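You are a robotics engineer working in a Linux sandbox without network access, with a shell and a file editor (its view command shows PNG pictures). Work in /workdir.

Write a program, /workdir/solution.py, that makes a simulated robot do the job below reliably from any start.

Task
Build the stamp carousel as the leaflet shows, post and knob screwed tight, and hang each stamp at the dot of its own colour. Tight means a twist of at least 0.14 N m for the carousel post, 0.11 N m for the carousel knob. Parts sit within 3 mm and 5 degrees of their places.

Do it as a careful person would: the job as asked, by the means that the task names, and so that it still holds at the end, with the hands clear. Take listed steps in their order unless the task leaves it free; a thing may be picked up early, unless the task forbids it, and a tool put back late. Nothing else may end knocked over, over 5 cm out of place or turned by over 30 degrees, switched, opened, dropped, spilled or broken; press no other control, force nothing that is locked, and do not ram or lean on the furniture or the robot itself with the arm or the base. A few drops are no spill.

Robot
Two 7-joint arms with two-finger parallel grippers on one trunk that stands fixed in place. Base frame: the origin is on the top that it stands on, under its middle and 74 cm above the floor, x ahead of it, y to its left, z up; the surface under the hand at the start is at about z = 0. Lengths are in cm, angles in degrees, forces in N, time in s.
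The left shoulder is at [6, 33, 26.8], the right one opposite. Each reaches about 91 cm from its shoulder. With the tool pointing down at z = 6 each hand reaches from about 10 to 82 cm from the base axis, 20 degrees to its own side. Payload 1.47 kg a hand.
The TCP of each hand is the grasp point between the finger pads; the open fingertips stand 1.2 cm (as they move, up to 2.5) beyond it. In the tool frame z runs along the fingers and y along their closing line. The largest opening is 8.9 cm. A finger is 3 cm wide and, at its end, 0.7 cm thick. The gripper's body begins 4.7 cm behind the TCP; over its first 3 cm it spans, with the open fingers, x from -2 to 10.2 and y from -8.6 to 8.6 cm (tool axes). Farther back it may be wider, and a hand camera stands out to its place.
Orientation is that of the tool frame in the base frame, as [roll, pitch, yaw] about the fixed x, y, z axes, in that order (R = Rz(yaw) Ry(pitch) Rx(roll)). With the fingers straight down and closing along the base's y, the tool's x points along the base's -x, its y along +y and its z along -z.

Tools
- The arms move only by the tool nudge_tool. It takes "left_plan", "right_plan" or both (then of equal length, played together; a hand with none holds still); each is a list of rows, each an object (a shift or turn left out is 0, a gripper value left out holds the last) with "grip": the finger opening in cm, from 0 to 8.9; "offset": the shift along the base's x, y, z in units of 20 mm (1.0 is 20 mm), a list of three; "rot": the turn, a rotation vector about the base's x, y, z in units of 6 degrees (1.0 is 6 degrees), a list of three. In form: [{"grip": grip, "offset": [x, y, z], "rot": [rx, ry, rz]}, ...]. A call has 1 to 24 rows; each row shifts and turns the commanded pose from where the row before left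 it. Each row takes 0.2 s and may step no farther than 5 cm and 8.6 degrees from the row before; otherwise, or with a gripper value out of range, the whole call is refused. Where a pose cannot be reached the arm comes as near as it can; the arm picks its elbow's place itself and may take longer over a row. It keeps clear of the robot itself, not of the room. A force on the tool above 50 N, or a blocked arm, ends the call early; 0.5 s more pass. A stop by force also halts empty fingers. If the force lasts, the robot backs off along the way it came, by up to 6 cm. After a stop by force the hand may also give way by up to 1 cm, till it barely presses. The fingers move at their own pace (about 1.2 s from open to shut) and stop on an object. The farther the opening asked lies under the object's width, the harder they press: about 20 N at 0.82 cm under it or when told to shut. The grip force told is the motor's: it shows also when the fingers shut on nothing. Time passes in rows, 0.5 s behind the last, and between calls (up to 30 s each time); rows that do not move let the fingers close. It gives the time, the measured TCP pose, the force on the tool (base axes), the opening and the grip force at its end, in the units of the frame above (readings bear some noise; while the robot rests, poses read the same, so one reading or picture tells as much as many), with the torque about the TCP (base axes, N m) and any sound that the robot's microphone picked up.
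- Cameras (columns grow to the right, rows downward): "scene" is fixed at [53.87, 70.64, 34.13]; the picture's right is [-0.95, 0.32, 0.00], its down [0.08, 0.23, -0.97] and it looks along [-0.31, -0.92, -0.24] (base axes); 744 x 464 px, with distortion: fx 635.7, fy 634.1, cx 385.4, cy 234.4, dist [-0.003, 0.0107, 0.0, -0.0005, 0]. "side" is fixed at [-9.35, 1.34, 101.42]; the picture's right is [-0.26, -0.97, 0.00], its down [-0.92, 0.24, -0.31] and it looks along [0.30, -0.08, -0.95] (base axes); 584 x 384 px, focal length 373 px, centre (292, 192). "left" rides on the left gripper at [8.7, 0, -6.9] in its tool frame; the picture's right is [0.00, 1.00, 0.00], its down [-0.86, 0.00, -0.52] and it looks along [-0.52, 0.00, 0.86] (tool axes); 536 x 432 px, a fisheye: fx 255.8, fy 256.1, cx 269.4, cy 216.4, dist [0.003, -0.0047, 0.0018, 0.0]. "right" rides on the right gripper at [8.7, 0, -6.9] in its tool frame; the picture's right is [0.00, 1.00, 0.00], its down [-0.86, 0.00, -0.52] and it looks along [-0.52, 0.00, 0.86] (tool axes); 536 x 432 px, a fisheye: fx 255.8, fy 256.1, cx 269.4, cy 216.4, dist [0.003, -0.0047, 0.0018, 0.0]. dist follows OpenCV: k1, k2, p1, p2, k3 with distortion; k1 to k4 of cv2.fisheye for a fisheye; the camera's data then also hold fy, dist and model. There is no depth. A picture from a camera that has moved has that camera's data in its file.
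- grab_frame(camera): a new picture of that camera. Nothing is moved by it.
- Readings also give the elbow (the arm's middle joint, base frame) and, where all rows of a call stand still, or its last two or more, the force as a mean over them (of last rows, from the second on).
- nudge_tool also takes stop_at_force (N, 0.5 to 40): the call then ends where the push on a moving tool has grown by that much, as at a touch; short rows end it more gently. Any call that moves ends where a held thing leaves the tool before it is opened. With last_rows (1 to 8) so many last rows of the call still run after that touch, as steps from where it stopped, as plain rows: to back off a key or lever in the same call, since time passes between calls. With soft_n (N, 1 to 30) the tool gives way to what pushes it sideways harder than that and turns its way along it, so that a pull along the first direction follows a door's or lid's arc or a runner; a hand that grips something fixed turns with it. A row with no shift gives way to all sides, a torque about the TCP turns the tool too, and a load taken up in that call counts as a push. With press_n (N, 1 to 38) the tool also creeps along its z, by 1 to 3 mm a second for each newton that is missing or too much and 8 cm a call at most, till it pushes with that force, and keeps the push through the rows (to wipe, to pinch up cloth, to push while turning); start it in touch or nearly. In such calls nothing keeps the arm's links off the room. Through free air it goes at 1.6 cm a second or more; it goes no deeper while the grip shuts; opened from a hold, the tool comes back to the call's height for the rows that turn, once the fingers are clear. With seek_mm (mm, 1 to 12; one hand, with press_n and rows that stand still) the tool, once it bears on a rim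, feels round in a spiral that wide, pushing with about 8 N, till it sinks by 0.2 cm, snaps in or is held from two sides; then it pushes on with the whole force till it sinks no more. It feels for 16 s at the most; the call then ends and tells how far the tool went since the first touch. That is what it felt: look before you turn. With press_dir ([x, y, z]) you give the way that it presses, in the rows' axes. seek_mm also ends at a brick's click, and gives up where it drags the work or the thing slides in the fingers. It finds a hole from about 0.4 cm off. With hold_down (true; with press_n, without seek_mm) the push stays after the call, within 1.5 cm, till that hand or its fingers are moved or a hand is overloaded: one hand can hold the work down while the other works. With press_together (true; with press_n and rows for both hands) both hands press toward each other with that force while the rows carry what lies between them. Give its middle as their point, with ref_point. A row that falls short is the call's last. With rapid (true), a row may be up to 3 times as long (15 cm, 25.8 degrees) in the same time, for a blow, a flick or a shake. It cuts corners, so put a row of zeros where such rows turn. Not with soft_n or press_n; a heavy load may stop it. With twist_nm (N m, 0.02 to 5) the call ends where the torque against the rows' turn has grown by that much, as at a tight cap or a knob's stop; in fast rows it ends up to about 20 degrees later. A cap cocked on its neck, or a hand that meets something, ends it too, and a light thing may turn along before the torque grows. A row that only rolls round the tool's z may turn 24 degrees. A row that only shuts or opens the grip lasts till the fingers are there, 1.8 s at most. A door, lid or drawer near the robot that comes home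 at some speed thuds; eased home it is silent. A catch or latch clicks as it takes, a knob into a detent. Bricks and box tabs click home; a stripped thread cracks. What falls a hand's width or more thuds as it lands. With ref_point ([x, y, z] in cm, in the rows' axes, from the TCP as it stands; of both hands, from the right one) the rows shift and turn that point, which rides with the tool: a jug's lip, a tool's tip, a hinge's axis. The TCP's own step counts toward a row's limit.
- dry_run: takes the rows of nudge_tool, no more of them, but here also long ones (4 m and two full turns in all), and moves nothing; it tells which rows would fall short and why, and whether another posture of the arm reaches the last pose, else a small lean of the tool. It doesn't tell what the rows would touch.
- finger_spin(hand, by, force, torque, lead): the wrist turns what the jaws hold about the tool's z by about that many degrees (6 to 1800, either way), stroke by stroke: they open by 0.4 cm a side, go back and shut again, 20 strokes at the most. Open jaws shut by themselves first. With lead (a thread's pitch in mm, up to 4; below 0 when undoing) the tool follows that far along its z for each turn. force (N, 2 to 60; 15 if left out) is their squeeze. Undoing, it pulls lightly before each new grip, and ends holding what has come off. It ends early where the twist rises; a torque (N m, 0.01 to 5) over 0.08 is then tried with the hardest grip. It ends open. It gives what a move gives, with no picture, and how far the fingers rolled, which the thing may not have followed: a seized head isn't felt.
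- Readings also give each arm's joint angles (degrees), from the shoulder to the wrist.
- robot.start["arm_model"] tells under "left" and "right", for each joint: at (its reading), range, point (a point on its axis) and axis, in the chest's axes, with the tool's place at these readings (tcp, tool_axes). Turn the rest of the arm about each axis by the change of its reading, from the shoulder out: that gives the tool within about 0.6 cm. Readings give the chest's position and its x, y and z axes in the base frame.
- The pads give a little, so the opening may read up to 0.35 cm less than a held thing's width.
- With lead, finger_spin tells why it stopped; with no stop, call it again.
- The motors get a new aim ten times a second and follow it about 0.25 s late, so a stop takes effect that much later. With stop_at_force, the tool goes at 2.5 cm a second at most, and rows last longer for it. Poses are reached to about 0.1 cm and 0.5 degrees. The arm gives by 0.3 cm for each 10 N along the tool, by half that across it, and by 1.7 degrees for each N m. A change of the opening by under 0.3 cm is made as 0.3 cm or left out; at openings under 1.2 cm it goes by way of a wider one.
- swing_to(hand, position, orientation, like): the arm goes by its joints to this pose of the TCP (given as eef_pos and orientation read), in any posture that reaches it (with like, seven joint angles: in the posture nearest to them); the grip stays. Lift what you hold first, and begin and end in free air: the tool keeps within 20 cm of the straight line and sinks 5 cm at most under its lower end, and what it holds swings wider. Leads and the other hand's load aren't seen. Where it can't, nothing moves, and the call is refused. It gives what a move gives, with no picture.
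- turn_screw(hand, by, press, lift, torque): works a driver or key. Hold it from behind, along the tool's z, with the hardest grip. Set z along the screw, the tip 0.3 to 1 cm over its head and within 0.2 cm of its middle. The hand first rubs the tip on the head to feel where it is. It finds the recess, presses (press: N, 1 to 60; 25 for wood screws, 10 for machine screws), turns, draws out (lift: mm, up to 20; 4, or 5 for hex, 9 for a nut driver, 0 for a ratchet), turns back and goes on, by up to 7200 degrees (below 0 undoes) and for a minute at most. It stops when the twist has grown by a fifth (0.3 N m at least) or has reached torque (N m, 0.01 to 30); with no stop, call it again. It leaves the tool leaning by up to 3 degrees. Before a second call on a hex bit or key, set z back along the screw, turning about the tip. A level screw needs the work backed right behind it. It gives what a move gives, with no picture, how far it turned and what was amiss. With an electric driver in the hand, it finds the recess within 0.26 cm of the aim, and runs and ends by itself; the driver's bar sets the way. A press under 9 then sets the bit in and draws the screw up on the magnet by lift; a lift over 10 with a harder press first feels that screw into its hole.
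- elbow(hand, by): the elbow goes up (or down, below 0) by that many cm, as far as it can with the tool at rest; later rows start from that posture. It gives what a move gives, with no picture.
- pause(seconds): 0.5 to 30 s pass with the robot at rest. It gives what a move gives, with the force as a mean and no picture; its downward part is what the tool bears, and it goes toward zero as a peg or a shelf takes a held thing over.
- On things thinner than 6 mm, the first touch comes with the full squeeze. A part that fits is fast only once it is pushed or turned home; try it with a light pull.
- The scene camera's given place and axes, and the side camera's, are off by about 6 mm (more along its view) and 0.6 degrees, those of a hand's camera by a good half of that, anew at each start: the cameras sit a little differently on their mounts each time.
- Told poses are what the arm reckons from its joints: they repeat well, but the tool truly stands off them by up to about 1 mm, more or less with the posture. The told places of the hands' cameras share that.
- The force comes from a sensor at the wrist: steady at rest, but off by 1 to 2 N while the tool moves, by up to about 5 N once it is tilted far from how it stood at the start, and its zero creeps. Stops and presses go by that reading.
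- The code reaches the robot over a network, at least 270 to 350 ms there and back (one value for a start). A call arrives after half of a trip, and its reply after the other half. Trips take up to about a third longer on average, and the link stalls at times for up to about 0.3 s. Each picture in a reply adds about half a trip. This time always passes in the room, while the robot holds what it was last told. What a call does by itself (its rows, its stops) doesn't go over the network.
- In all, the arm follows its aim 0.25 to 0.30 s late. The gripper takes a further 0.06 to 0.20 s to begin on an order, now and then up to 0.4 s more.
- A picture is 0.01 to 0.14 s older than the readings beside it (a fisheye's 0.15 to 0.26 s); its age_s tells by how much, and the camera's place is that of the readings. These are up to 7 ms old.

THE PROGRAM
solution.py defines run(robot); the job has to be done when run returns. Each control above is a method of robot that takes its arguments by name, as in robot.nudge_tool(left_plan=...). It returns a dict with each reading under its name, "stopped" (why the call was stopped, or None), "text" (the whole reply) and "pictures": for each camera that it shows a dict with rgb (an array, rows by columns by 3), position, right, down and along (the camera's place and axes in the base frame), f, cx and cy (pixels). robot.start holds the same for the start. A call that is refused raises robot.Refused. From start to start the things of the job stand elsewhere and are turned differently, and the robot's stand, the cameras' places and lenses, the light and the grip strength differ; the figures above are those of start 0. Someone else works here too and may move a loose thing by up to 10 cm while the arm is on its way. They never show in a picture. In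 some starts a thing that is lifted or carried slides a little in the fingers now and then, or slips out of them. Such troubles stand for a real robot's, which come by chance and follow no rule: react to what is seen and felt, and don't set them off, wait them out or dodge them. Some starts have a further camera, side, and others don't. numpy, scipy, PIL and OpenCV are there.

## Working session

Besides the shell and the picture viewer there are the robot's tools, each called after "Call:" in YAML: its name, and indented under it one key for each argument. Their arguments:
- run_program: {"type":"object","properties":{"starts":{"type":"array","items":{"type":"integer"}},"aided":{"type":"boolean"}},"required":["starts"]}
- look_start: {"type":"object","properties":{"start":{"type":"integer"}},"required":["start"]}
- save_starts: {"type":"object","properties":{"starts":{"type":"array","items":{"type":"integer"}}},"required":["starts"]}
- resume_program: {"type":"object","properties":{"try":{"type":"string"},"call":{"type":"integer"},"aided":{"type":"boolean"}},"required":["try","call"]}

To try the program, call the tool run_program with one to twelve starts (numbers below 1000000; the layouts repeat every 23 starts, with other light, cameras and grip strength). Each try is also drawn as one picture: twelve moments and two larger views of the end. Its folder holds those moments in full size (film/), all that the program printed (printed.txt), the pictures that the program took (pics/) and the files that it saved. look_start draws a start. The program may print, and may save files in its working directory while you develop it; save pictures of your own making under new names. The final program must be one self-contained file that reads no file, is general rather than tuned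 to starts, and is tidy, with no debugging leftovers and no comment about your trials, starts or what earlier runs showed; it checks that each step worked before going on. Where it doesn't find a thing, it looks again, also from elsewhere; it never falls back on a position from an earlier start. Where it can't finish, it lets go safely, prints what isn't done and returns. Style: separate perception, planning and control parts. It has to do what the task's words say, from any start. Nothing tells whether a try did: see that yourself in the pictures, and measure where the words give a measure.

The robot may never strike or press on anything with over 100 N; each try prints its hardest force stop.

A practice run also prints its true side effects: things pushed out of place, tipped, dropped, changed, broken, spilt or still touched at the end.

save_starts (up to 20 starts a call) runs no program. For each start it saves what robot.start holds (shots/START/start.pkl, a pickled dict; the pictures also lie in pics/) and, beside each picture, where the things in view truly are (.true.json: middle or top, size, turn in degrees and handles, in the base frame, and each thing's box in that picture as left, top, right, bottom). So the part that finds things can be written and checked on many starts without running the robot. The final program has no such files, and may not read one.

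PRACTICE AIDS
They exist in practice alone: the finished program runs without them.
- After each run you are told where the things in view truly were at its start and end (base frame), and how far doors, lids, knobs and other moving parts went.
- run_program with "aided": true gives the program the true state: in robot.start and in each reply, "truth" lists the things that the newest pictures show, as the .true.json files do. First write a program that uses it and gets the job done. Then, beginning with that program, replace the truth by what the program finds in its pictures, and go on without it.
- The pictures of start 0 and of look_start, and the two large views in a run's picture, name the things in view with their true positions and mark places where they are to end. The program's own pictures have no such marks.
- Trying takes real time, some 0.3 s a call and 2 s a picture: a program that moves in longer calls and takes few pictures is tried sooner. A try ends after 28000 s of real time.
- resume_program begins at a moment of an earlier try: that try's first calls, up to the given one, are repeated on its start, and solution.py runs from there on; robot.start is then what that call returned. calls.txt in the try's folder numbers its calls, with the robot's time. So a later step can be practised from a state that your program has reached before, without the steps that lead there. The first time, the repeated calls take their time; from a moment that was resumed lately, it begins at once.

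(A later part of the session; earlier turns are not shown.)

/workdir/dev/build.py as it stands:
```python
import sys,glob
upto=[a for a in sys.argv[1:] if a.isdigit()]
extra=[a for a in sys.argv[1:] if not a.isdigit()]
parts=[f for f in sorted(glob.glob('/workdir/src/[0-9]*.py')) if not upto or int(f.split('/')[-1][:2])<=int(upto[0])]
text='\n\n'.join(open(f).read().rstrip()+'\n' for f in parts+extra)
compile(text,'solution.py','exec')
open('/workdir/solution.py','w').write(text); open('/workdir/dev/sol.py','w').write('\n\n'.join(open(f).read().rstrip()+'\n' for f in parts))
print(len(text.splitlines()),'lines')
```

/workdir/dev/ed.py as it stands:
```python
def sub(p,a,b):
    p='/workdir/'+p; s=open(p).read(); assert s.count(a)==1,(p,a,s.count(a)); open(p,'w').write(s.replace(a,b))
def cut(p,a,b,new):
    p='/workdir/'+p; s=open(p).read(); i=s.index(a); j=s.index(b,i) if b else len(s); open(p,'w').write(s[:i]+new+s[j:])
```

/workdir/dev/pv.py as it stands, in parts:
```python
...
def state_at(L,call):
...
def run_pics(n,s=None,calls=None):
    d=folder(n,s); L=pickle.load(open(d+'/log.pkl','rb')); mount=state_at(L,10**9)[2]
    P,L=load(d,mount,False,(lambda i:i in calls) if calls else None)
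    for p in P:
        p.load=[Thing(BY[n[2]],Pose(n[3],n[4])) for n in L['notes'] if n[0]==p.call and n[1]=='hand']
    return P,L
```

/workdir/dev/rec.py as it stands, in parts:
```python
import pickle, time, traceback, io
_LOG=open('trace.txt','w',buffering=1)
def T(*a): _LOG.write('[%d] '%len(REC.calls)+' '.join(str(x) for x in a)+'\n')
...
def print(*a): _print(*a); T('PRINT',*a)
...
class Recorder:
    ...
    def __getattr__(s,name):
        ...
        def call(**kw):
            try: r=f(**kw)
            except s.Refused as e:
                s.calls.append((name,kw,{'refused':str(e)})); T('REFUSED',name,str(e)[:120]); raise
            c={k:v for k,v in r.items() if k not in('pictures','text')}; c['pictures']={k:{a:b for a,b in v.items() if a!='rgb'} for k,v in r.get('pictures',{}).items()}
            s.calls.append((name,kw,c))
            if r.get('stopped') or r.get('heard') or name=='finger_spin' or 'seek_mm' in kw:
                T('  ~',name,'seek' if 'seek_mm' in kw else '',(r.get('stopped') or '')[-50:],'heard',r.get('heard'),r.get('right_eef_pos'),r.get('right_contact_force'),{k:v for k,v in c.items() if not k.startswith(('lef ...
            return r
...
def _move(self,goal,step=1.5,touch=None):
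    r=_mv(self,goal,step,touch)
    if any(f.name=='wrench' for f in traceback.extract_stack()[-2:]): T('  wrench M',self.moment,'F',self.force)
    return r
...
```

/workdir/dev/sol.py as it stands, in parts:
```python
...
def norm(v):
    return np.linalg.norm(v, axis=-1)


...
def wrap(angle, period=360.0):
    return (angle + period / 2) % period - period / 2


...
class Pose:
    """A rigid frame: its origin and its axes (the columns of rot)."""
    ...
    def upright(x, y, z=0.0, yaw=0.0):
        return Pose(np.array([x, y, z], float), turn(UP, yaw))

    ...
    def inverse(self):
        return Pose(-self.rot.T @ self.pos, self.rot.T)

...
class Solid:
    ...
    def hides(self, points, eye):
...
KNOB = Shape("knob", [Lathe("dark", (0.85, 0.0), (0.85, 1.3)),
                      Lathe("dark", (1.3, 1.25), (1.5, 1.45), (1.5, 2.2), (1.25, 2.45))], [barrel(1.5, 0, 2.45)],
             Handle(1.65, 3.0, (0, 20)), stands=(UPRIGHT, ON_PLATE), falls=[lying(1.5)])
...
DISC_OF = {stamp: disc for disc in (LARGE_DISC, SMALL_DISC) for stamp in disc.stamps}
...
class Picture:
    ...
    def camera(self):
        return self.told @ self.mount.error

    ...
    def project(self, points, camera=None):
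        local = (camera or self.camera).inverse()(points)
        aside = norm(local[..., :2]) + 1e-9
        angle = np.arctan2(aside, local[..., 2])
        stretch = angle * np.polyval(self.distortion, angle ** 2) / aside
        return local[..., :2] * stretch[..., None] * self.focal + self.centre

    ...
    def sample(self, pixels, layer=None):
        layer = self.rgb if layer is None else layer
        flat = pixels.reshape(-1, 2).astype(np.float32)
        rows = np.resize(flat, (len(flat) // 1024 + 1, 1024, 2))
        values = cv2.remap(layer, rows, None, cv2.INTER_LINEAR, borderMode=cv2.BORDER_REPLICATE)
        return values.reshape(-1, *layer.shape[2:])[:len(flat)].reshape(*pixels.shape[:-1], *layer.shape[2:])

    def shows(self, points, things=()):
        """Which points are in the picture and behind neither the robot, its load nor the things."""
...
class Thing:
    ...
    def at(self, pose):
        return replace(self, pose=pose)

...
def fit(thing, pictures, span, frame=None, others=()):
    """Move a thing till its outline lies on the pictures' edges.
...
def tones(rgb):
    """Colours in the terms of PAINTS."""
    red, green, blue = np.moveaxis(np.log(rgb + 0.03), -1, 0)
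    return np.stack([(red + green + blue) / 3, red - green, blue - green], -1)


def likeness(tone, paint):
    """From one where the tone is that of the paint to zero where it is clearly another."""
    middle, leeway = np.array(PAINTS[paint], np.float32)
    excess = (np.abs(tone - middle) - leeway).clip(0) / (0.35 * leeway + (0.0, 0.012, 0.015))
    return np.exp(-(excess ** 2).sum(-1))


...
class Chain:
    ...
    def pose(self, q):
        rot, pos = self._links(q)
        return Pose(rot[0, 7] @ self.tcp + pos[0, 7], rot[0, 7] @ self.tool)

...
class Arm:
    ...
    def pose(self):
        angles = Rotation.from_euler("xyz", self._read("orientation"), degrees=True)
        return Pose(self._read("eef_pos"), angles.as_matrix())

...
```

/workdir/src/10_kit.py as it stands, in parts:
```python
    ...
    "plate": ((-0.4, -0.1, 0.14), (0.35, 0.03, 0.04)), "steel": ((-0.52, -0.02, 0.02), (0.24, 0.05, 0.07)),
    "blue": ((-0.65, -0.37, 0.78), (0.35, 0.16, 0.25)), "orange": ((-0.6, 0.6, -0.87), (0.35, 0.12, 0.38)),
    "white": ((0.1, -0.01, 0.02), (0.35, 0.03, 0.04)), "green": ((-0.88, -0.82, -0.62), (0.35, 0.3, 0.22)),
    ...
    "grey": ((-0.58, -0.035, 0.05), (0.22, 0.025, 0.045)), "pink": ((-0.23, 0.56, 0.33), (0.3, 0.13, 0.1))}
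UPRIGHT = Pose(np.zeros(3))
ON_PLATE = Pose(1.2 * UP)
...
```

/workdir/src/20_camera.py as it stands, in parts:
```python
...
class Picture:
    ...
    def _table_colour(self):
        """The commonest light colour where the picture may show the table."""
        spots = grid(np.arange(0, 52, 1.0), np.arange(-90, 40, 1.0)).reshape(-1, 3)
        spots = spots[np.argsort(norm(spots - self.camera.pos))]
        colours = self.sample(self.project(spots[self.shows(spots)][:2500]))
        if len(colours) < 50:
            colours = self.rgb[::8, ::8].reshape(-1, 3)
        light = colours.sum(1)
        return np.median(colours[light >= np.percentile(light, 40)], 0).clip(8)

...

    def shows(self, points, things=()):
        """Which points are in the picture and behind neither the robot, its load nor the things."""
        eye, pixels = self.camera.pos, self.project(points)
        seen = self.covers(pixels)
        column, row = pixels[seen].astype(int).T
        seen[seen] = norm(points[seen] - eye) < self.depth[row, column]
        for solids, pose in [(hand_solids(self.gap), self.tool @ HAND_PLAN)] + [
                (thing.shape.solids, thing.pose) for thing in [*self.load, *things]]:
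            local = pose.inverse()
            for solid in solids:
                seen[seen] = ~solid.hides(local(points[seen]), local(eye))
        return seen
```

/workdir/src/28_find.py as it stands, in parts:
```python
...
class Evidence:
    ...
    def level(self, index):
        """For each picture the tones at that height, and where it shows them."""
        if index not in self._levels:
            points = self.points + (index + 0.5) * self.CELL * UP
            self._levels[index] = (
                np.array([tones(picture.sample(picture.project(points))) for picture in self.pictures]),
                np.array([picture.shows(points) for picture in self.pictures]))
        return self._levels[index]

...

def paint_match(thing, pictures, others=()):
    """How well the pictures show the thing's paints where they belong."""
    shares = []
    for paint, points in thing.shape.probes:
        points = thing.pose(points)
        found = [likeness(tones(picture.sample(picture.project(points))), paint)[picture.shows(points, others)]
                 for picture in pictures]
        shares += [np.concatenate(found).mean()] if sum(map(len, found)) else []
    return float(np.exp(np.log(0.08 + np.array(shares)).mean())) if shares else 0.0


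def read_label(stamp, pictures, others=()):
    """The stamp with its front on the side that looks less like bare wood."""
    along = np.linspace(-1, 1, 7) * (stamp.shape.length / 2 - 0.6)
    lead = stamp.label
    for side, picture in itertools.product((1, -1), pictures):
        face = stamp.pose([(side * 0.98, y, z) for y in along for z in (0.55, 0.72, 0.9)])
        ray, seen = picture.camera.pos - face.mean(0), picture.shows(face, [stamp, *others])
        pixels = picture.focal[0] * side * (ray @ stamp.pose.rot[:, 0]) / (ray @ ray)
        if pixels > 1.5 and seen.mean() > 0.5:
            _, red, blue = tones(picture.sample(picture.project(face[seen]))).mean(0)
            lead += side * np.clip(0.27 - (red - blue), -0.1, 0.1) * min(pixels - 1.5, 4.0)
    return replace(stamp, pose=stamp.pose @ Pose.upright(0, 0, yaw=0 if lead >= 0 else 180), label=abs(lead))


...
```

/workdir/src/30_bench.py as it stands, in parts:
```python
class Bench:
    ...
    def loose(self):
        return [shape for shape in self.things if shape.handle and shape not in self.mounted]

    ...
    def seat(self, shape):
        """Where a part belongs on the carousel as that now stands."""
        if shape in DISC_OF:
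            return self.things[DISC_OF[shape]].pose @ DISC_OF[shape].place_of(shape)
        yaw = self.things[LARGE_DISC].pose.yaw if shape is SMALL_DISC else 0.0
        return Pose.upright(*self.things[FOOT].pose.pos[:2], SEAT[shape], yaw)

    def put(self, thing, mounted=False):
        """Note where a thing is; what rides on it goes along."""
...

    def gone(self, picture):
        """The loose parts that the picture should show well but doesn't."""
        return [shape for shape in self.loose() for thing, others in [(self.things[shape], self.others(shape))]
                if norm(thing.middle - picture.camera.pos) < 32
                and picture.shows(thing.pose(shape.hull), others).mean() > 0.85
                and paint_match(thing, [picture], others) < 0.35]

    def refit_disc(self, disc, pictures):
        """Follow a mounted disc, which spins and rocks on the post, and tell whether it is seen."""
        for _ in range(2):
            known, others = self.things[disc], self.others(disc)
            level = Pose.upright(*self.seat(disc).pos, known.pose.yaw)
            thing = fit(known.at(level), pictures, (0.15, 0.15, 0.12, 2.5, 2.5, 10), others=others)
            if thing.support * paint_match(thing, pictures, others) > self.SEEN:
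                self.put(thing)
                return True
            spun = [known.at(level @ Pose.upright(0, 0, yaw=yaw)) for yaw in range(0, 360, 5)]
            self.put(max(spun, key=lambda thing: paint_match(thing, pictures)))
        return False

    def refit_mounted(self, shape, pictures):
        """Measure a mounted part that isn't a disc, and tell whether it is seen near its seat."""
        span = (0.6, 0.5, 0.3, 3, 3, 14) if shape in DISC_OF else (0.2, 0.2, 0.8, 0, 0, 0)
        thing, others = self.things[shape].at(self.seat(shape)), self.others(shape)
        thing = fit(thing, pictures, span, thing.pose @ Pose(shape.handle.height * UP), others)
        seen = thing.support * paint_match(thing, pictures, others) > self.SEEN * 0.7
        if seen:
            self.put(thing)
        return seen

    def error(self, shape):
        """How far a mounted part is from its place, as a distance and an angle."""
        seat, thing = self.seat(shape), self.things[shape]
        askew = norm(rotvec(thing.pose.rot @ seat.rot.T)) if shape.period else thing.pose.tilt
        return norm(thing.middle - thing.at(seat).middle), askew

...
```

View /workdir/v/a.png

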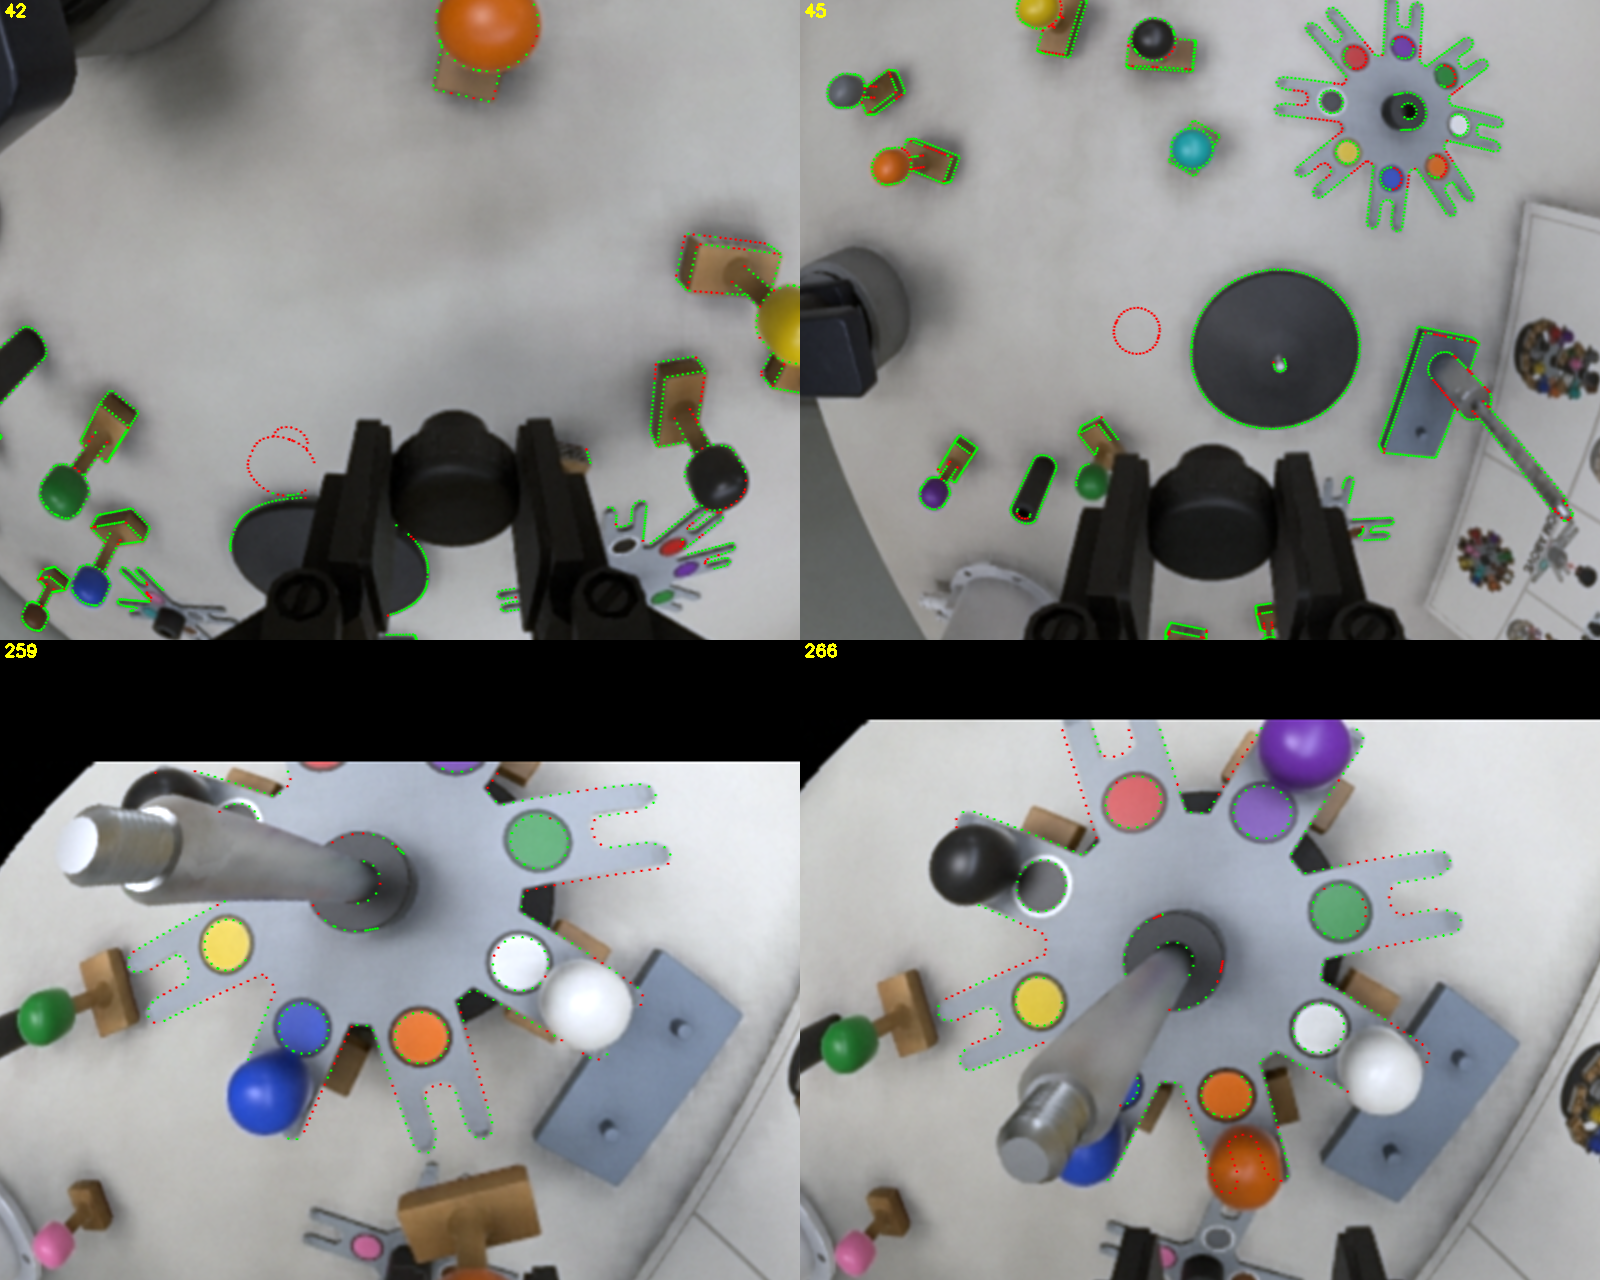

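```bash
cd /workdir && cat > dev/t.py <<'E'
from pv import *
P,L=run_pics(20)
from collections import defaultdict
R=defaultdict(list)
for p in P:
    th,mo,_,st=state_at(L,p.call)
    held=[t.shape for t in p.load]
    for s,t in th.items():
        if s in held or norm(t.middle-p.camera.pos)>32 or (s is KNOB): continue
        if s in DISC_OF and s not in mo and s.name.split()[0] in str([n[2] for n in L['notes'] if n[1]=='state' and n[0]<=p.call][-1]): continue
        others=[x for k,x in th.items() if k is not s and k not in held]
        for paint,pts in s.probes:
            pts=t.pose(pts); sh=p.shows(pts,others)
            loc=t.pose.inverse()
            for so in s.solids:
                if so.paint!=paint and sh.any(): sh[sh]=~so.hides(loc(pts[sh]),loc(p.camera.pos))
            if sh.mean()>.4:
                to=tones(p.sample(p.project(pts[sh]))); l=likeness(to,paint).mean()
                R[(paint,'dot' if len(pts)==1 else '')].append((l,p.call,s.name,np.median(to,0)))
for k,v in R.items():
    v.sort(key=lambda a:a[0]); print(k,len(v),'low share %.2f'%np.mean([a[0]<.4 for a in v]),[(round(a[0],2),a[1],str(a[3])) for a in v[:3] if a[0]<.4])
E
cd dev && python3 t.py
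```

```text
('steel', '') 29 low share 0.07 [(np.float64(0.2), 124, '[ 0.09 -0.04  0.08]'), (np.float64(0.36), 244, '[-0.94  0.   -0.02]')]
('blue', '') 17 low share 0.00 []
('wood', '') 102 low share 0.00 []
('green', '') 24 low share 0.00 []
('dark', '') 65 low share 0.00 []
('black', '') 17 low share 0.00 []
('teal', '') 11 low share 0.00 []
('pink', '') 9 low share 0.00 []
('orange', '') 4 low share 0.75 [(np.float64(0.14), 276, '[-0.47  0.19 -0.09]'), (np.float64(0.27), 42, '[-0.87  0.68 -1.53]'), (np.float64(0.32), 73, '[-0.87  0.68 -1.54]')]
('red', '') 5 low share 0.00 []
('yellow', '') 8 low share 0.00 []
('plate', '') 21 low share 0.00 []
('sheet', '') 40 low share 0.00 []
('white', '') 10 low share 0.00 []
('brown', '') 3 low share 0.00 []
('orange', 'dot') 6 low share 0.00 []
('white', 'dot') 3 low share 0.00 []
('red', 'dot') 4 low share 0.00 []
('black', 'dot') 3 low share 0.00 []
('yellow', 'dot') 3 low share 0.00 []
('purple', '') 10 low share 0.00 []
('blue', 'dot') 1 low share 0.00 []
('grey', '') 3 low share 0.00 []
('purple', 'dot') 1 low share 0.00 []
```

```bash
cd /workdir && cat > dev/e.py <<'E'
from ed import *
cut('src/10_kit.py','''    "blue": ((-0.65''','''UPRIGHT = Pose''','''    "blue": ((-0.7, -0.5, 0.95), (0.4, 0.29, 0.42)), "orange": ((-0.65, 0.68, -1.2), (0.4, 0.2, 0.7)),
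    "white": ((0.1, -0.01, 0.02), (0.35, 0.03, 0.04)), "green": ((-0.93, -1.0, -0.75), (0.4, 0.48, 0.35)),
    "purple": ((-0.7, 0.6, 1.0), (0.4, 0.29, 0.4)), "red": ((-0.82, 1.3, -0.06), (0.45, 0.55, 0.18)),
    "black": ((-1.2, 0.0, -0.01), (0.5, 0.06, 0.11)), "yellow": ((-0.48, 0.13, -1.5), (0.47, 0.07, 0.8)),
    "teal": ((-0.65, -1.35, 0.04), (0.4, 0.69, 0.08)), "brown": ((-1.05, 0.34, -0.3), (0.28, 0.08, 0.16)),
    "grey": ((-0.58, -0.035, 0.05), (0.22, 0.025, 0.045)), "pink": ((-0.23, 0.56, 0.33), (0.3, 0.13, 0.1))}
''')
sub('src/20_camera.py','''    def shows(self, points, things=()):
        """Which points are in the picture and behind neither the robot, its load nor the things."""''','''    def shows(self, points, things=(), through=()):
        """Which points are in the picture and behind neither the robot, its load nor the things.

        The solids named in through hide nothing.
        """''')
sub('src/20_camera.py','''            for solid in solids:
                seen[seen] = ~solid.hides(local(points[seen]), local(eye))''','''            for solid in solids:
                if solid not in through:
                    seen[seen] = ~solid.hides(local(points[seen]), local(eye))''')
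sub('src/20_camera.py','''    def shows(self,''','''    def colours(self, points):
        return self.sample(self.project(points))

    def shows(self,''')
sub('src/20_camera.py','colours = self.sample(self.project(spots[self.shows(spots)][:2500]))','colours = self.colours(spots[self.shows(spots)][:2500])')
sub('src/28_find.py','tones(picture.sample(picture.project(points))) for picture in self.pictures','tones(picture.colours(points)) for picture in self.pictures')
sub('src/28_find.py','tones(picture.sample(picture.project(face[seen])))','tones(picture.colours(face[seen]))')
cut('src/28_find.py','def paint_match','def read_label','''def paint_match(thing, pictures, others=()):
    """How well the pictures show the thing's paints where they belong. Dots may bear a sheen."""
    shares = []
    for paint, points in thing.shape.probes:
        points, own = thing.pose(points), [solid for solid in thing.shape.solids if solid.paint in (paint, "sheet")]
        rgb = np.vstack([picture.colours(points)[picture.shows(points, [thing, *others], own)] for picture in pictures])
        sheens = (0.0, 0.15, 0.3) if len(points) == 1 else (0.0,)
        if len(rgb):
            shares.append(np.max([likeness(tones((rgb - sheen).clip(0)), paint) for sheen in sheens], 0).mean())
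    return float(np.exp(np.log(0.08 + np.array(shares)).mean())) if shares else 0.0


def has_vanished(thing, picture, others):
    """Whether the picture shows bare table where the thing should be."""
    points = thing.pose(np.vstack([points for _, points in thing.shape.probes]))
    seen = picture.shows(points, others)
    return (seen.mean() > 0.8 and likeness(tones(picture.colours(points[seen])), "bare").mean() > 0.7
            and paint_match(thing, [picture], others) < 0.35)


''')
cut('src/30_bench.py','    def gone(','    def refit_mounted','''    def gone(self, picture):
        """The loose parts that the picture shows to have left their places."""
        return [shape for shape in self.loose() if norm(self.things[shape].middle - picture.camera.pos) < 40
                and has_vanished(self.things[shape], picture, self.others(shape))]

    def refit_disc(self, disc, pictures):
        """Follow a mounted disc, which spins and rocks on the post, and tell whether it is seen."""
        def spun(thing, angle):
            return thing.at(thing.pose @ Pose.upright(0, 0, yaw=angle))

        known, others, span = self.things[disc], self.others(disc), (0.15, 0.15, 0.12, 2.5, 2.5, 10)
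        level = known.at(Pose.upright(*self.seat(disc).pos, known.pose.yaw))
        thing = fit(level, pictures, span, others=others)
        if thing.support < 0.55:
            fits = [fit(spun(level, angle), pictures, span, others=others) for angle in range(15, 360 // len(disc.stamps), 15)]
            thing = max([thing] + fits, key=lambda other: other.support)
        if thing.support > 0.4:
            self.put(max((spun(thing, angle) for angle in disc.bearings), key=lambda other: paint_match(
                other, pictures, others) * (1.2 if abs(wrap(other.pose.yaw - known.pose.yaw)) < 20 else 1.0)))
        return thing.support > 0.4

''')
sub('src/30_bench.py','''        """How far a mounted part is from its place, as a distance and an angle."""''','''        """How far a mounted part is from its place, as a distance and an angle. Heights are seen less well."""''')
sub('src/30_bench.py','return norm(thing.middle - thing.at(seat).middle), askew','return norm((thing.middle - thing.at(seat).middle) * (1, 1, 0.4)), askew')
sub('dev/rec.py',"""    if any(f.name=='wrench' for f in traceback.extract_stack()[-2:]): T('  wrench M',self.moment,'F',self.force)""","""    fr=sys._getframe(1)
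    if fr.f_code.co_name=='wrench': T('  wrench %.3f M'%fr.f_locals['twist'](),self.moment-fr.f_locals['idle_moment'],'F',self.force-fr.f_locals['idle_force'])""")
sub('dev/rec.py','import pickle, time','import sys, pickle, time')
sub('dev/rec.py',"(r.get('stopped') or '')[-50:]","(r.get('stopped') or '')[:70]")
sub('dev/rec.py',"'truth','heard'))}","'truth','heard','right joints','clock'))}")
E
python3 dev/e.py; grep -n "sample(picture.project\|sample(self.project" src/*.py; python3 dev/build.py dev/rec.py; cat dev/t_find.py; cd dev; (time python3 t_find.py 0 7 > /tmp/f0.txt &  python3 t_find.py 7 13 > /tmp/f1.txt; wait); cat /tmp/f0.txt /tmp/f1.txt | cut -c1-250
```

```text
src/20_camera.py:73:        return self.sample(self.project(points))
src/22_room.py:71:            grey = np.array([picture.sample(picture.project(points)).mean(-1) for picture in pictures])
2144 lines
from pv import *
ims=[]
for n,s in SETS[int(sys.argv[1]):int(sys.argv[2])]:
    m=Mount(); P,L=load(folder(n,s),m); T=true_things(s); TT={t.shape:t for t in T.values()}; t0=time.time()
    B=Bench(None or Room(())); B.note_wall(P); B.take_stock(P); out=[]
    for sh in KIT:
        t=B.things.get(sh)
        if t is None: out.append(sh.name+' NONE'); continue
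        e=''
        if sh in TT:
            d=norm(t.pose.pos-TT[sh].pose.pos); a=wrap(t.pose.yaw-TT[sh].pose.yaw) if sh.period else 0
            if d>.15 or abs(a)>2: e='!!%.1f,%.0f'%(d,a)
        out.append('%s %.0f%s%s'%(sh.name[:3],100*t.support,'/%.1f'%t.label if sh in DISC_OF else '',e))
    print(s,'%.0fs'%(time.time()-t0),'%.1f'%B.room.leaflet.point[0],' '.join(out))
    h=(B.clutter.field<0).sum(-1); im=cv2.applyColorMap((h*14).astype(np.uint8),cv2.COLORMAP_JET); im[h==0]=200; im=cv2.resize(im,None,fx=3,fy=3,interpolation=0)
    for t in B.others():
        for p in t.pose(t.shape.hull): cv2.circle(im,tuple(int(v) for v in ((p-B.clutter.corner)[1::-1]/.8*3)),1,(0,0,0),-1)
    cv2.putText(im,str(s),(4,16),0,.6,(0,0,0),2); ims.append(np.pad(im,((2,2),(2,2),(0,0))))
    pickle.dump(dict(room=B.room,clutter=B.clutter,things={t.shape.name:(t.pose,t.label) for t in B.others()}),open(f'/tmp/bench{s}.pkl','wb'))
sheet(ims,4,'c'+sys.argv[1])
0 38s 54.0 foo 94!!0.2,0 peg 74 pos 69 lar 70!!0.2,0 sma 75!!0.2,0 blu 64/0.8 ora 67/0.2 whi 61/0.7 gre 69/0.7 pur 63/0.3 red 72/0.0 bla 71/0.2 yel 73/0.0 tea 65/0.5 bro 66/0.5 gre 57/0.2 pin 68/1.2 spa 81 kno 95
1 33s 54.2 foo 96!!0.2,0 peg 73 pos 61 lar 66!!0.2,0 sma 71!!0.2,0 blu 64/0.0 ora 68/0.6 whi 51/0.6 gre 68/0.0!!0.2,-180 pur 74/0.9 red 70/0.1!!0.2,0 bla 67/0.0!!0.2,0 yel 71/0.0!!0.2,-0 tea 66/0.3 bro 64/0.0!!0.1,2 gre 70/0.4!!0.2,-1 pin 62/0.0 spa 
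2 39s 50.5 foo 95 peg 81 pos 64 lar 70 sma 75 blu 66/0.0 ora 73/0.1 whi 59/1.5 gre 69/0.5 pur 84/0.4 red 72/0.2 bla 76/0.6 yel 77/0.4 tea 71/0.1 bro 76/0.0 gre 79/0.3 pin 60/0.6 spa 96 kno 97
3 34s 53.3 foo 95 peg 71 pos 67 lar 72 sma 73 blu 60/0.0!!0.1,180 ora 61/0.4 whi 61/0.3 gre 68/0.2 pur 63/0.5 red 71/0.0 bla 68/1.0 yel 68/1.1 tea 70/0.0 bro 66/0.2 gre 67/0.4 pin 68/0.0!!0.1,180 spa 71 kno 96
4 37s 53.9 foo 95 peg 72 pos 62 lar 62 sma 69 blu 62/0.6 ora 63/0.2 whi 55/0.0 gre 57/0.8 pur 63/0.7 red 69/0.0!!0.1,-179 bla 62/0.0!!0.1,180 yel 65/0.5 tea 65/0.5 bro 58/0.3 gre 64/0.0 pin 66/1.2 spa 85 kno 92
5 33s 52.5 foo 95 peg 76 pos 65 lar 67 sma 69 blu 59/0.1 ora 68/0.7 whi 60/1.2 gre 64/0.0!!0.0,-180 pur 67/0.8 red 72/0.6 bla 66/0.9 yel 69/1.0 tea 61/0.7 bro 66/0.0 gre 69/0.1 pin 63/0.8 spa 79 kno 89
6 30s 51.7 foo 96 peg 77 pos 58 lar 65 sma 67 blu 67/0.6 ora 72/0.4 whi 57/1.5 gre 61/0.5!!0.2,-1 pur 73/0.3 red 68/0.1 bla 63/0.1 yel 75/0.7 tea 67/0.0 bro 69/0.5 gre 69/0.7 pin 64/0.2 spa 86 kno 95
7 33s 51.3 foo 94 peg 78 pos 69 lar 71!!0.2,-0 sma 73 blu 65/0.0!!0.1,179 ora 75/0.4 whi 67/0.8 gre 70/0.0!!0.1,180 pur 66/0.2 red 74/0.1 bla 71/0.1 yel 73/0.7 tea 71/1.0 bro 70/0.0 gre 77/0.4 pin 65/0.9 spa 94 kno 94
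8 32s 51.7 foo 95 peg 70 pos 68 lar 71 sma 77 blu 66/0.5 ora 73/0.3 whi 57/0.1 gre 68/0.1!!0.0,-179 pur 68/0.9 red 80/0.7 bla 72/0.0 yel 78/0.4 tea 71/0.0 bro 73/0.1 gre 69/0.2 pin 65/0.3 spa 86 kno 97
9 37s 50.7 foo 92 peg 75 pos 63 lar 60 sma 63 blu 56/0.0!!0.1,-180 ora 64/0.5 whi 52/0.8 gre 63/0.4 pur 66/0.2 red 63/0.2!!0.2,0 bla 68/0.2 yel 65/0.4 tea 57/0.2 bro 68/0.0!!0.0,179 gre 62/0.1 pin 68/0.8 spa 81 kno 90
11 38s 54.1 foo 93 peg 72 pos 61 lar 66!!0.2,-0 sma 73 blu 59/0.2 ora 59/0.3 whi 55/0.2 gre 67/0.5 pur 71/1.2 red 70/0.9 bla 76/0.6 yel 67/0.5 tea 67/0.1 bro 69/1.3 gre 66/0.1 pin 63/0.7 spa 89 kno 94
15 38s 50.2 foo 94 peg 75 pos 67 lar 68!!0.2,-0 sma 73 blu 66/0.5 ora 69/0.7 whi 58/1.0 gre 66/0.2 pur 70/0.3 red 72/0.0 bla 65/0.1 yel 74/0.0 tea 70/0.6 bro 73/1.5 gre 71/0.5 pin 67/0.3 spa 88 kno 96
18 34s 50.6 foo 95 peg 76 pos 64 lar 67 sma 77 blu 70/0.8 ora 63/0.1 whi 62/1.2 gre 68/0.6 pur 68/0.8 red 77/1.1 bla 67/0.0 yel 75/0.3 tea 68/0.3 bro 73/0.1 gre 74/1.0 pin 79/1.2 spa 93 kno 98
real	4m7.359s
user	4m12.687s
sys	0m2.765s
```

Call:
run_program:
  starts: [2,1,3]

```text
start 2: the program ran to its end; ended at 1150 s after 536 calls; force stops 0; side effects: none; picture: runs/021_start2/film.png
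truly, at the start (base frame, cm): carousel foot middle [32.8, -4.4, 1.4], turned -90.0 degrees; spacer tube middle [14.2, -14.6, 3.1], turned 59.0 degrees; large fork disc middle [40.4, 12.7, 1.1], turned -93.0 degrees; black knob stamp middle [25.2, 15.8, 3.4], turned 174.0 degrees; yellow knob stamp middle [18.9, 18.3, 3.4], turned -107.0 degrees; blue knob stamp middle [27.5, -17.7, 3.4], turned 95.0 degrees; orange knob stamp middle [8.9, 10.4, 3.4], turned -27.0 degrees; white knob stamp middle [25.5, -36.7, 3.4], turned 162.0 degrees; green knob stamp middle [19.8, -11.9, 3.4], turned -61.0 degrees; purple knob stamp middle [6.4, -13.9, 3.4], turned -131.0 degrees; red knob stamp middle [25.3, 22.7, 3.4], turned -116.0 degrees; small fork disc middle [38.8, -21.9, 1.1], turned -92.0 degrees; pink knob stamp middle [18.7, -25.4, 3.1], turned -69.0 degrees; teal knob stamp middle [27.1, 9.6, 3.1], turned -121.0 degrees; brown knob stamp middle [33.9, -33.5, 3.1], turned -78.0 degrees; grey knob stamp middle [5.2, 16.1, 3.1], turned -159.0 degrees
truly, at the end (base frame, cm): carousel foot middle [32.8, -4.4, 1.4], turned -90.0 degrees; spacer tube middle [32.8, -4.3, 12.9], turned 104.0 degrees; large fork disc middle [32.8, -4.3, 8.7], turned -100.0 degrees; black knob stamp middle [26.4, -3.2, 6.7], turned -99.0 degrees; yellow knob stamp middle [27.4, -8.2, 6.7], turned -55.0 degrees; blue knob stamp middle [31.7, -10.7, 6.7], turned 44.0 degrees; orange knob stamp middle [36.5, -9.6, 6.7], turned 38.0 degrees; white knob stamp middle [39.4, -5.4, 6.7], turned 80.0 degrees; green knob stamp middle [38.0, -0.6, 6.7], turned 125.0 degrees; purple knob stamp middle [33.9, 2.3, 6.7], turned 169.0 degrees; red knob stamp middle [28.9, 1.1, 6.7], turned -144.0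 degrees; small fork disc middle [34.2, -13.5, 6.2], turned -73.0 degrees; pink knob stamp middle [18.7, -25.4, 3.1], turned -69.0 degrees; teal knob stamp middle [27.1, 9.6, 3.1], turned -121.0 degrees; brown knob stamp middle [33.9, -33.5, 3.1], turned -78.0 degrees; grey knob stamp middle [5.2, 16.1, 3.1], turned -159.0 degrees
Trying to put the spacer on: the carousel is no longer in its place.
Trying to put the small disc on: the carousel is no longer in its place.
Trying to put the small disc on: the carousel is no longer in its place.
Trying to put the small disc on: the carousel is no longer in its place.
Trying to put the small disc on: the carousel is no longer in its place.
Trying to put the small disc on: the part slipped out of the fingers.
Trying to put the small disc on: a swing ended early: stopped (right hand): the arm was blocked (forearm on something outside); the commanded pose is now the measured one.
Stopping: could not put the small disc on.
Not done: small disc not in place, teal stamp not in place, brown stamp not in place, grey stamp not in place, pink stamp not in place, knob not in place, knob not tight.
cpu 117 s, calls 536

start 1: the program crashed; ended at 1275 s after 628 calls; force stops 0; side effects: carousel knob is still touched; picture: runs/021_start1/film.png
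truly, at the start (base frame, cm): carousel foot middle [31.1, -3.7, 1.4], turned -89.0 degrees; spacer tube middle [43.9, -8.7, 3.1], turned 58.0 degrees; large fork disc middle [40.5, 18.0, 1.1], turned -93.0 degrees; black knob stamp middle [27.9, 16.6, 3.4], turned -80.0 degrees; yellow knob stamp middle [16.9, 21.1, 3.4], turned 117.0 degrees; blue knob stamp middle [23.1, -15.9, 3.4], turned -93.0 degrees; orange knob stamp middle [14.7, -3.5, 3.4], turned -25.0 degrees; white knob stamp middle [6.5, -22.9, 3.4], turned 131.0 degrees; green knob stamp middle [29.0, -14.3, 3.4], turned -79.0 degrees; purple knob stamp middle [15.1, -10.8, 3.4], turned -44.0 degrees; red knob stamp middle [22.6, 24.9, 3.4], turned 76.0 degrees; small fork disc middle [44.6, -22.7, 1.1], turned 94.0 degrees; pink knob stamp middle [32.8, -20.5, 3.1], turned 123.0 degrees; teal knob stamp middle [17.6, 4.1, 3.1], turned -54.0 degrees; brown knob stamp middle [21.8, -29.2, 3.1], turned -129.0 degrees; grey knob stamp middle [9.7, 9.6, 3.1], turned -51.0 degrees
truly, at the end (base frame, cm): carousel foot middle [30.8, -3.7, 1.4], turned -92.0 degrees; spacer tube middle [30.8, -3.6, 12.9], turned 41.0 degrees; large fork disc middle [30.8, -3.7, 8.7], turned -121.0 degrees; black knob stamp middle [25.1, -0.3, 6.7], turned -121.0 degrees; yellow knob stamp middle [24.5, -5.3, 6.7], turned -75.0 degrees; blue knob stamp middle [27.5, -9.4, 6.7], turned -30.0 degrees; orange knob stamp middle [32.4, -10.1, 6.7], turned 15.0 degrees; white knob stamp middle [36.3, -7.0, 6.7], turned 60.0 degrees; green knob stamp middle [37.0, -2.2, 6.7], turned 105.0 degrees; purple knob stamp middle [34.1, 1.8, 6.7], turned 148.0 degrees; red knob stamp middle [29.2, 2.6, 6.7], turned -166.0 degrees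; small fork disc middle [30.8, -3.7, 17.1], turned -121.0 degrees; pink knob stamp middle [32.8, -20.5, 3.1], turned 123.0 degrees; teal knob stamp middle [17.6, 4.1, 3.1], turned -54.0 degrees; brown knob stamp middle [21.8, -29.2, 3.1], turned -129.0 degrees; grey knob stamp middle [9.7, 9.6, 3.1], turned -51.0 degrees
Trying to hang the green stamp: the arm has no free way there.
Trying to hang the green stamp: the arm has no free way there.
Trying to hang the green stamp: the arm has no free way there.
Trying to put the knob on: the carousel is no longer in its place.
Trying to put the knob on: the carousel is no longer in its place.
Trying to put the knob on: the carousel is no longer in its place.
Trying to put the knob on: the carousel is no longer in its place.
Trying to put the knob on: the carousel is no longer in its place.
Trying to put the knob on: the carousel is no longer in its place.
Stopping: could not put the knob on.
Trying to put a part down: the foot is nowhere to be seen.
cpu 138 s, calls 628
Traceback (most recent call last):
  File "solution.py", line 2143, in run
    try: _run(r)
         ~~~~^^^
  File "solution.py", line 2067, in run
    part()
    ~~~~^^
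  File "solution.py", line 1795, in finish
    self.attempt("put a part down", self.set_down)
    ~~~~~~~~~~~~^^^^^^^^^^^^^^^^^^^^^^^^^^^^^^^^^^
  File "solution.py", line 2100, in g
    r=f(self,*a,**k)
  File "solution.py", line 1771, in attempt
    return step(*arguments)
  File "solution.py", line 1922, in set_down
    routes = self.spare_routes(self.hand.load.shape, self.arm.pose.pos * (1, 1, 0))
  File "solution.py", line 1914, in spare_routes
    return table_routes(free_spots(self.bench, self.hand.obstacles([shape]), near))
                        ~~~~~~~~~~^^^^^^^^^^^^^^^^^^^^^^^^^^^^^^^^^^^^^^^^^^^^^^^^
  File "solution.py", line 1455, in free_spots
    obstacles.to_robot(points + 5 * UP) - 5, norm(points - bench.seat(POST).pos) - 12])
                                                           ~~~~~~~~~~^^^^^^
  File "solution.py", line 994, in seat
    return Pose.upright(*self.things[FOOT].pose.pos[:2], SEAT[shape], yaw)
                         ~~~~~~~~~~~^^^^^^
KeyError: <<run_path>.Shape object at 0x7f2f1bddcec0>

start 3: the program ran to its end; ended at 1306 s after 594 calls; force stops 0; side effects: none; picture: runs/021_start3/film.png
truly, at the start (base frame, cm): carousel foot middle [33.7, -24.8, 1.4], turned -95.0 degrees; spacer tube middle [45.3, -28.1, 4.3], turned -122.0 degrees; large fork disc middle [43.4, -5.6, 1.1], turned -91.0 degrees; black knob stamp middle [26.1, -4.4, 3.4], turned -16.0 degrees; yellow knob stamp middle [14.4, 3.9, 3.4], turned 28.0 degrees; blue knob stamp middle [28.8, -35.9, 3.4], turned -87.0 degrees; orange knob stamp middle [17.3, -18.9, 3.4], turned 129.0 degrees; white knob stamp middle [4.8, -45.2, 3.4], turned -10.0 degrees; green knob stamp middle [21.2, -42.9, 3.4], turned -76.0 degrees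; purple knob stamp middle [21.1, -35.4, 3.4], turned 32.0 degrees; red knob stamp middle [23.7, 5.3, 3.4], turned 114.0 degrees; small fork disc middle [44.3, -42.2, 1.1], turned -111.0 degrees; pink knob stamp middle [24.1, -54.0, 3.1], turned 72.0 degrees; teal knob stamp middle [26.7, -14.1, 3.1], turned -103.0 degrees; brown knob stamp middle [29.0, -43.3, 3.1], turned 55.0 degrees; grey knob stamp middle [8.6, -20.7, 3.1], turned 148.0 degrees
truly, at the end (base frame, cm): carousel foot middle [33.6, -24.9, 1.4], turned -97.0 degrees; spacer tube middle [33.6, -24.8, 12.9], turned -166.0 degrees; large fork disc middle [33.6, -24.9, 8.7], turned -120.0 degrees; black knob stamp middle [28.1, -21.6, 6.7], turned -120.0 degrees; yellow knob stamp middle [27.4, -26.6, 6.7], turned -75.0 degrees; blue knob stamp middle [30.4, -30.4, 6.7], turned -31.0 degrees; orange knob stamp middle [35.3, -31.1, 6.7], turned 16.0 degrees; white knob stamp middle [39.2, -28.1, 6.7], turned 61.0 degrees; green knob stamp middle [39.9, -23.1, 6.7], turned 104.0 degrees; purple knob stamp middle [37.0, -19.1, 6.7], turned 150.0 degrees; red knob stamp middle [32.0, -18.7, 6.7], turned -165.0 degrees; small fork disc middle [40.0, -44.2, 1.1], turned 90.0 degrees; pink knob stamp middle [24.1, -54.0, 3.1], turned 72.0 degrees; teal knob stamp middle [26.7, -14.1, 3.1], turned -103.0 degrees; brown knob stamp middle [29.0, -43.3, 3.1], turned 55.0 degrees; grey knob stamp middle [8.6, -20.7, 3.1], turned 148.0 degrees
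Trying to put the small disc on: the carousel is no longer in its place.
Trying to put the small disc on: the carousel is no longer in its place.
Trying to put the small disc on: the carousel is no longer in its place.
Trying to put the small disc on: the carousel is no longer in its place.
Trying to put the small disc on: the carousel is no longer in its place.
Trying to put the small disc on: the carousel is no longer in its place.
Stopping: could not put the small disc on.
Not done: small disc not in place, teal stamp not in place, brown stamp not in place, grey stamp not in place, pink stamp not in place, knob not in place, knob not tight.
cpu 115 s, calls 594
```

```bash
cd /workdir; cat > dev/tr.sh <<'E'
#!/bin/bash
# tr.sh run start from-pattern [lines]
f=$(ls -d /workdir/runs/$(printf %03d $1)_start$2)/trace.txt
sed -n "/$3/,\$p" $f | sed 's/ heard None//; s/{"right joints allow.*//; s/ stamp//; s/  */ /g; s/ lab 0.00//; s/stopped (right hand): //' | cut -c1-${5:-170} | head -${4:-60}
E
chmod +x dev/tr.sh; dev/tr.sh 21 2 "put the spacer" 100 | grep -v "inhand.*d \[ *-\?0.0"; echo; dev/tr.sh 21 1 "put the spacer" 60 | grep -v "inhand.*d \[ *-\?0.0"
```

```text
[270] ===== put the spacer on cpu 52 clock 662.0
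[275] refit spacer True d [-0.02 -0.03 -0. ] yaw 0.0 tilt 0.0 sup 0.96 paint 0.98
[275] take spacer [ 14.28 -14.66 0. ] y0.0 t0.0 side 90 lean 0
[280] REFUSED swing_to it found no way there; nothing moved
[282] REFUSED swing_to it found no way there; nothing moved
[287] refit foot False d [0. 0. 0.] yaw 0.0 tilt 0.0 sup 0.98 paint 0.08
[287] PRINT Trying to put the spacer on: the carousel is no longer in its place.
[304] inhand spacer d [-0. 0.02 0. ] [-0.09 0.01 0. ] sup 0.95
[307] inhand spacer d [0. 0.06 0.04] [-0.12 0. -0. ] sup 0.92
[316] stock: missing ['spacer'] lying [] changed [] leaflet 50.5
[319] inhand spacer d [0. 0.01 0.01] [-0.03 0.03 0. ] sup 0.97
[319] refit foot True d [ 0.04 0.03 -0. ] yaw 0.0 tilt 0.0 sup 0.59 paint 0.61
[323] ~ nudge_tool stopped in row 9 (right hand): the force on the tool changed by as muc [32.76, -4.33, 15.73] [-0.7, -1.1, 0.6] {}
[323] lower -0.04 xy [ 0.01 -0.06] F [-0.7 -1.1 0.6] M [ 0.04 -0.07 0. ]
[323] release spacer off [ 0.01 -0.06 -0.04] F [-0.7 -1.1 0.6]
[324] ===== put the small disc on cpu 62 clock 761.9
[330] refit small disc True d [ 0.01 -0.03 0. ] yaw -0.1 tilt 0.0 sup 0.68 paint 1.02
[330] take small disc [ 38.85 -21.98 0. ] y-91.6 t0.0 side 165 lean 0
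[338] inhand small disc d [-0.1 0.07 -0.08] [-0.15 -0.13 -7.84] sup 0.76
[338] refit foot False d [0. 0. 0.] yaw 0.0 tilt 0.0 sup 0.59 paint 0.08
[338] PRINT Trying to put the small disc on: the carousel is no longer in its place.
[356] inhand small disc d [ 0. 0.01 -0.02] [ 0.06 -0.11 -0.12] sup 0.80
[365] stock: missing ['small disc'] lying [] changed [] leaflet 50.5
[368] refit foot False d [0. 0. 0.] yaw 0.0 tilt 0.0 sup 0.67 paint 0.08
[368] PRINT Trying to put the small disc on: the carousel is no longer in its place.
[383] inhand small disc d [0. 0. 0.02] [-0.1 0.13 0.01] sup 0.80
[395] stock: missing ['small disc'] lying [] changed [] leaflet 50.5
[398] refit foot False d [0. 0. 0.] yaw 0.0 tilt 0.0 sup 0.68 paint 0.00
[398] PRINT Trying to put the small disc on: the carousel is no longer in its place.
[401] inhand small disc d [ 0. 0.01 -0.02] [-0.06 -0.08 -0.11] sup 0.76
[404] inhand small disc d [ 0. -0.02 -0.05] [ 0.14 -0.19 0.02] sup 0.77
[425] stock: missing ['small disc'] lying [] changed [] leaflet 50.5
[428] inhand small disc d [ 0. -0. 0.03] [-0.04 0.1 -0.11] sup 0.70
[428] refit foot False d [0. 0. 0.] yaw 0.0 tilt 0.0 sup 0.70 paint 0.00
[428] PRINT Trying to put the small disc on: the carousel is no longer in its place.
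[446] inhand small disc d [-0. 0. 0.02] [0.03 0.03 0.01] sup 0.82
[452] inhand small disc d [-0. -0.01 -0.04] [ 0.04 -0.02 -0.06] sup 0.73
[455] stock: missing ['small disc'] lying [] changed [] leaflet 50.5
[456] ~ swing_to the held thing left the tool; the commanded pose heard thud [34.48, -16.01, 26.75] [-0.2, -0.4, 0.4] {}
[456] PRINT Trying to put the small disc on: the part slipped out of the fingers.
[483] stock: missing ['small disc'] lying [] changed [] leaflet 50.5
[510] stock: missing ['small disc'] lying [] changed [] leaflet 50.5
[533] ~ swing_to the arm was blocked (forearm on something outsid [17.24, -33.19, 27.62] [-0.9, 0.0, 0.2] {'the right forearm leant on something, up to 45 N': '', 'hardes
[533] PRINT Trying to put the small disc on: a swing ended early: the arm was blocked (forearm on something outside); the commanded pose is now the measured one.
[533] PRINT Stopping: could not put the small disc on.
[533] ===== take the hand away cpu 118 clock 1145.9
[536] PRINT Not done: small disc not in place, teal not in place, brown stamp not in place, grey stamp not in place, pink stamp not in place, knob not in place, knob not 
[536] PRINT cpu 117 s, calls 536

[332] ===== put the spacer on cpu 53 clock 734.4
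[337] refit spacer True d [-0.06 -0.11 -0. ] yaw 0.0 tilt 0.0 sup 0.94 paint 1.08
[337] take spacer [43.9 -8.67 0. ] y0.0 t0.0 side 0 lean 0
[345] refit foot True d [ 0.21 0.12 -0. ] yaw 0.0 tilt 0.0 sup 0.70 paint 0.62
[349] ~ nudge_tool stopped in row 19 (right hand): the force on the tool changed by as mu [30.94, -3.43, 24.31] [0.1, 0.3, 0.2] {}
[349] lower 8.43 xy [0.01 0.02] F [0.1 0.3 0.2] M [-0.12 0.01 -0.02]
[350] ~ nudge_tool seek [30.8, -3.57, 16.35] [0.3, 0.8, 0.0] {'the right tool went since the first touch': [-0.15, -0.13, -7.89]}
[351] ~ nudge_tool stopped in row 8 (right hand): the force on the tool changed by as muc [30.82, -3.53, 15.84] [0.0, 0.3, 0.8] {}
[351] lower -0.04 xy [-0.12 -0.07] F [0. 0.3 0.8] M [-0.08 0.02 -0.01]
[351] release spacer off [-0.12 -0.07 -0.04] F [0. 0.3 0.8]
[352] ===== put the small disc on cpu 54 clock 778.9
[358] refit small disc True d [-0.02 -0.14 0. ] yaw 0.0 tilt 0.0 sup 0.63 paint 0.99
[358] take small disc [ 44.72 -22.68 0. ] y94.4 t0.0 side -90 lean 0
[366] refit foot True d [-0. -0.07 0. ] yaw 0.0 tilt 0.0 sup 0.45 paint 0.77
[370] ~ nudge_tool stopped in row 8 (right hand): the force on the tool changed by as muc [30.85, -3.6, 19.13] [0.2, 0.8, 1.1] {}
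[370] lower 0.10 xy [ 0.02 -0.01] F [0.2 0.8 1.1] M [-0.08 0.02 -0.01]
[370] release small disc off [ 0.02 -0.01 0.1 ] F [0.2 0.8 1.1]
[371] ===== put the knob on cpu 55 clock 816.1
[378] refit knob True d [0.04 0.01 0. ] yaw 0.0 tilt 0.0 sup 0.93 paint 1.08
[378] take knob [20.12 11.26 0. ] y-0.0 t0.0 side 135 lean 0
[387] inhand knob d [ 0.18 0. -0.13] [ 0. -1.58 -0.01] sup 0.81
[387] refit foot False d [0. 0. 0.] yaw 0.0 tilt 0.0 sup 0.45 paint 0.00
[387] PRINT Trying to put the knob on: the carousel is no longer in its place.
[408] inhand knob d [-0. 0. -0.] [ 0.01 -0.01 0. ] sup 0.77
[411] inhand knob d [ 0. -0.04 -0.01] [ 0.01 -0.11 -0. ] sup 0.80
[414] inhand knob d [ 0. 0.02 -0.01] [0. 0.09 0. ] sup 0.78
[414] stock: missing ['knob'] lying [] changed [] leaflet 53.7
[417] refit foot False d [0. 0. 0.] yaw 0.0 tilt 0.0 sup 0.58 paint 0.00
[417] PRINT Trying to put the knob on: the carousel is no longer in its place.
[426] inhand knob d [-0. -0.01 -0.01] [ 0.01 -0.07 -0. ] sup 0.80
[444] inhand knob d [-0. -0. -0.02] [ 0. -0.09 -0. ] sup 0.84
[444] stock: missing ['knob'] lying [] changed [] leaflet 53.7
[447] refit foot False d [0. 0. 0.] yaw 0.0 tilt 0.0 sup 0.59 paint 0.00
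[447] PRINT Trying to put the knob on: the carousel is no longer in its place.
[456] inhand knob d [ 0. -0.01 -0.04] [ 0.01 -0.1 -0. ] sup 0.80
[468] inhand knob d [-0. 0.03 -0.01] [-0. -0.11 -0. ] sup 0.80
```

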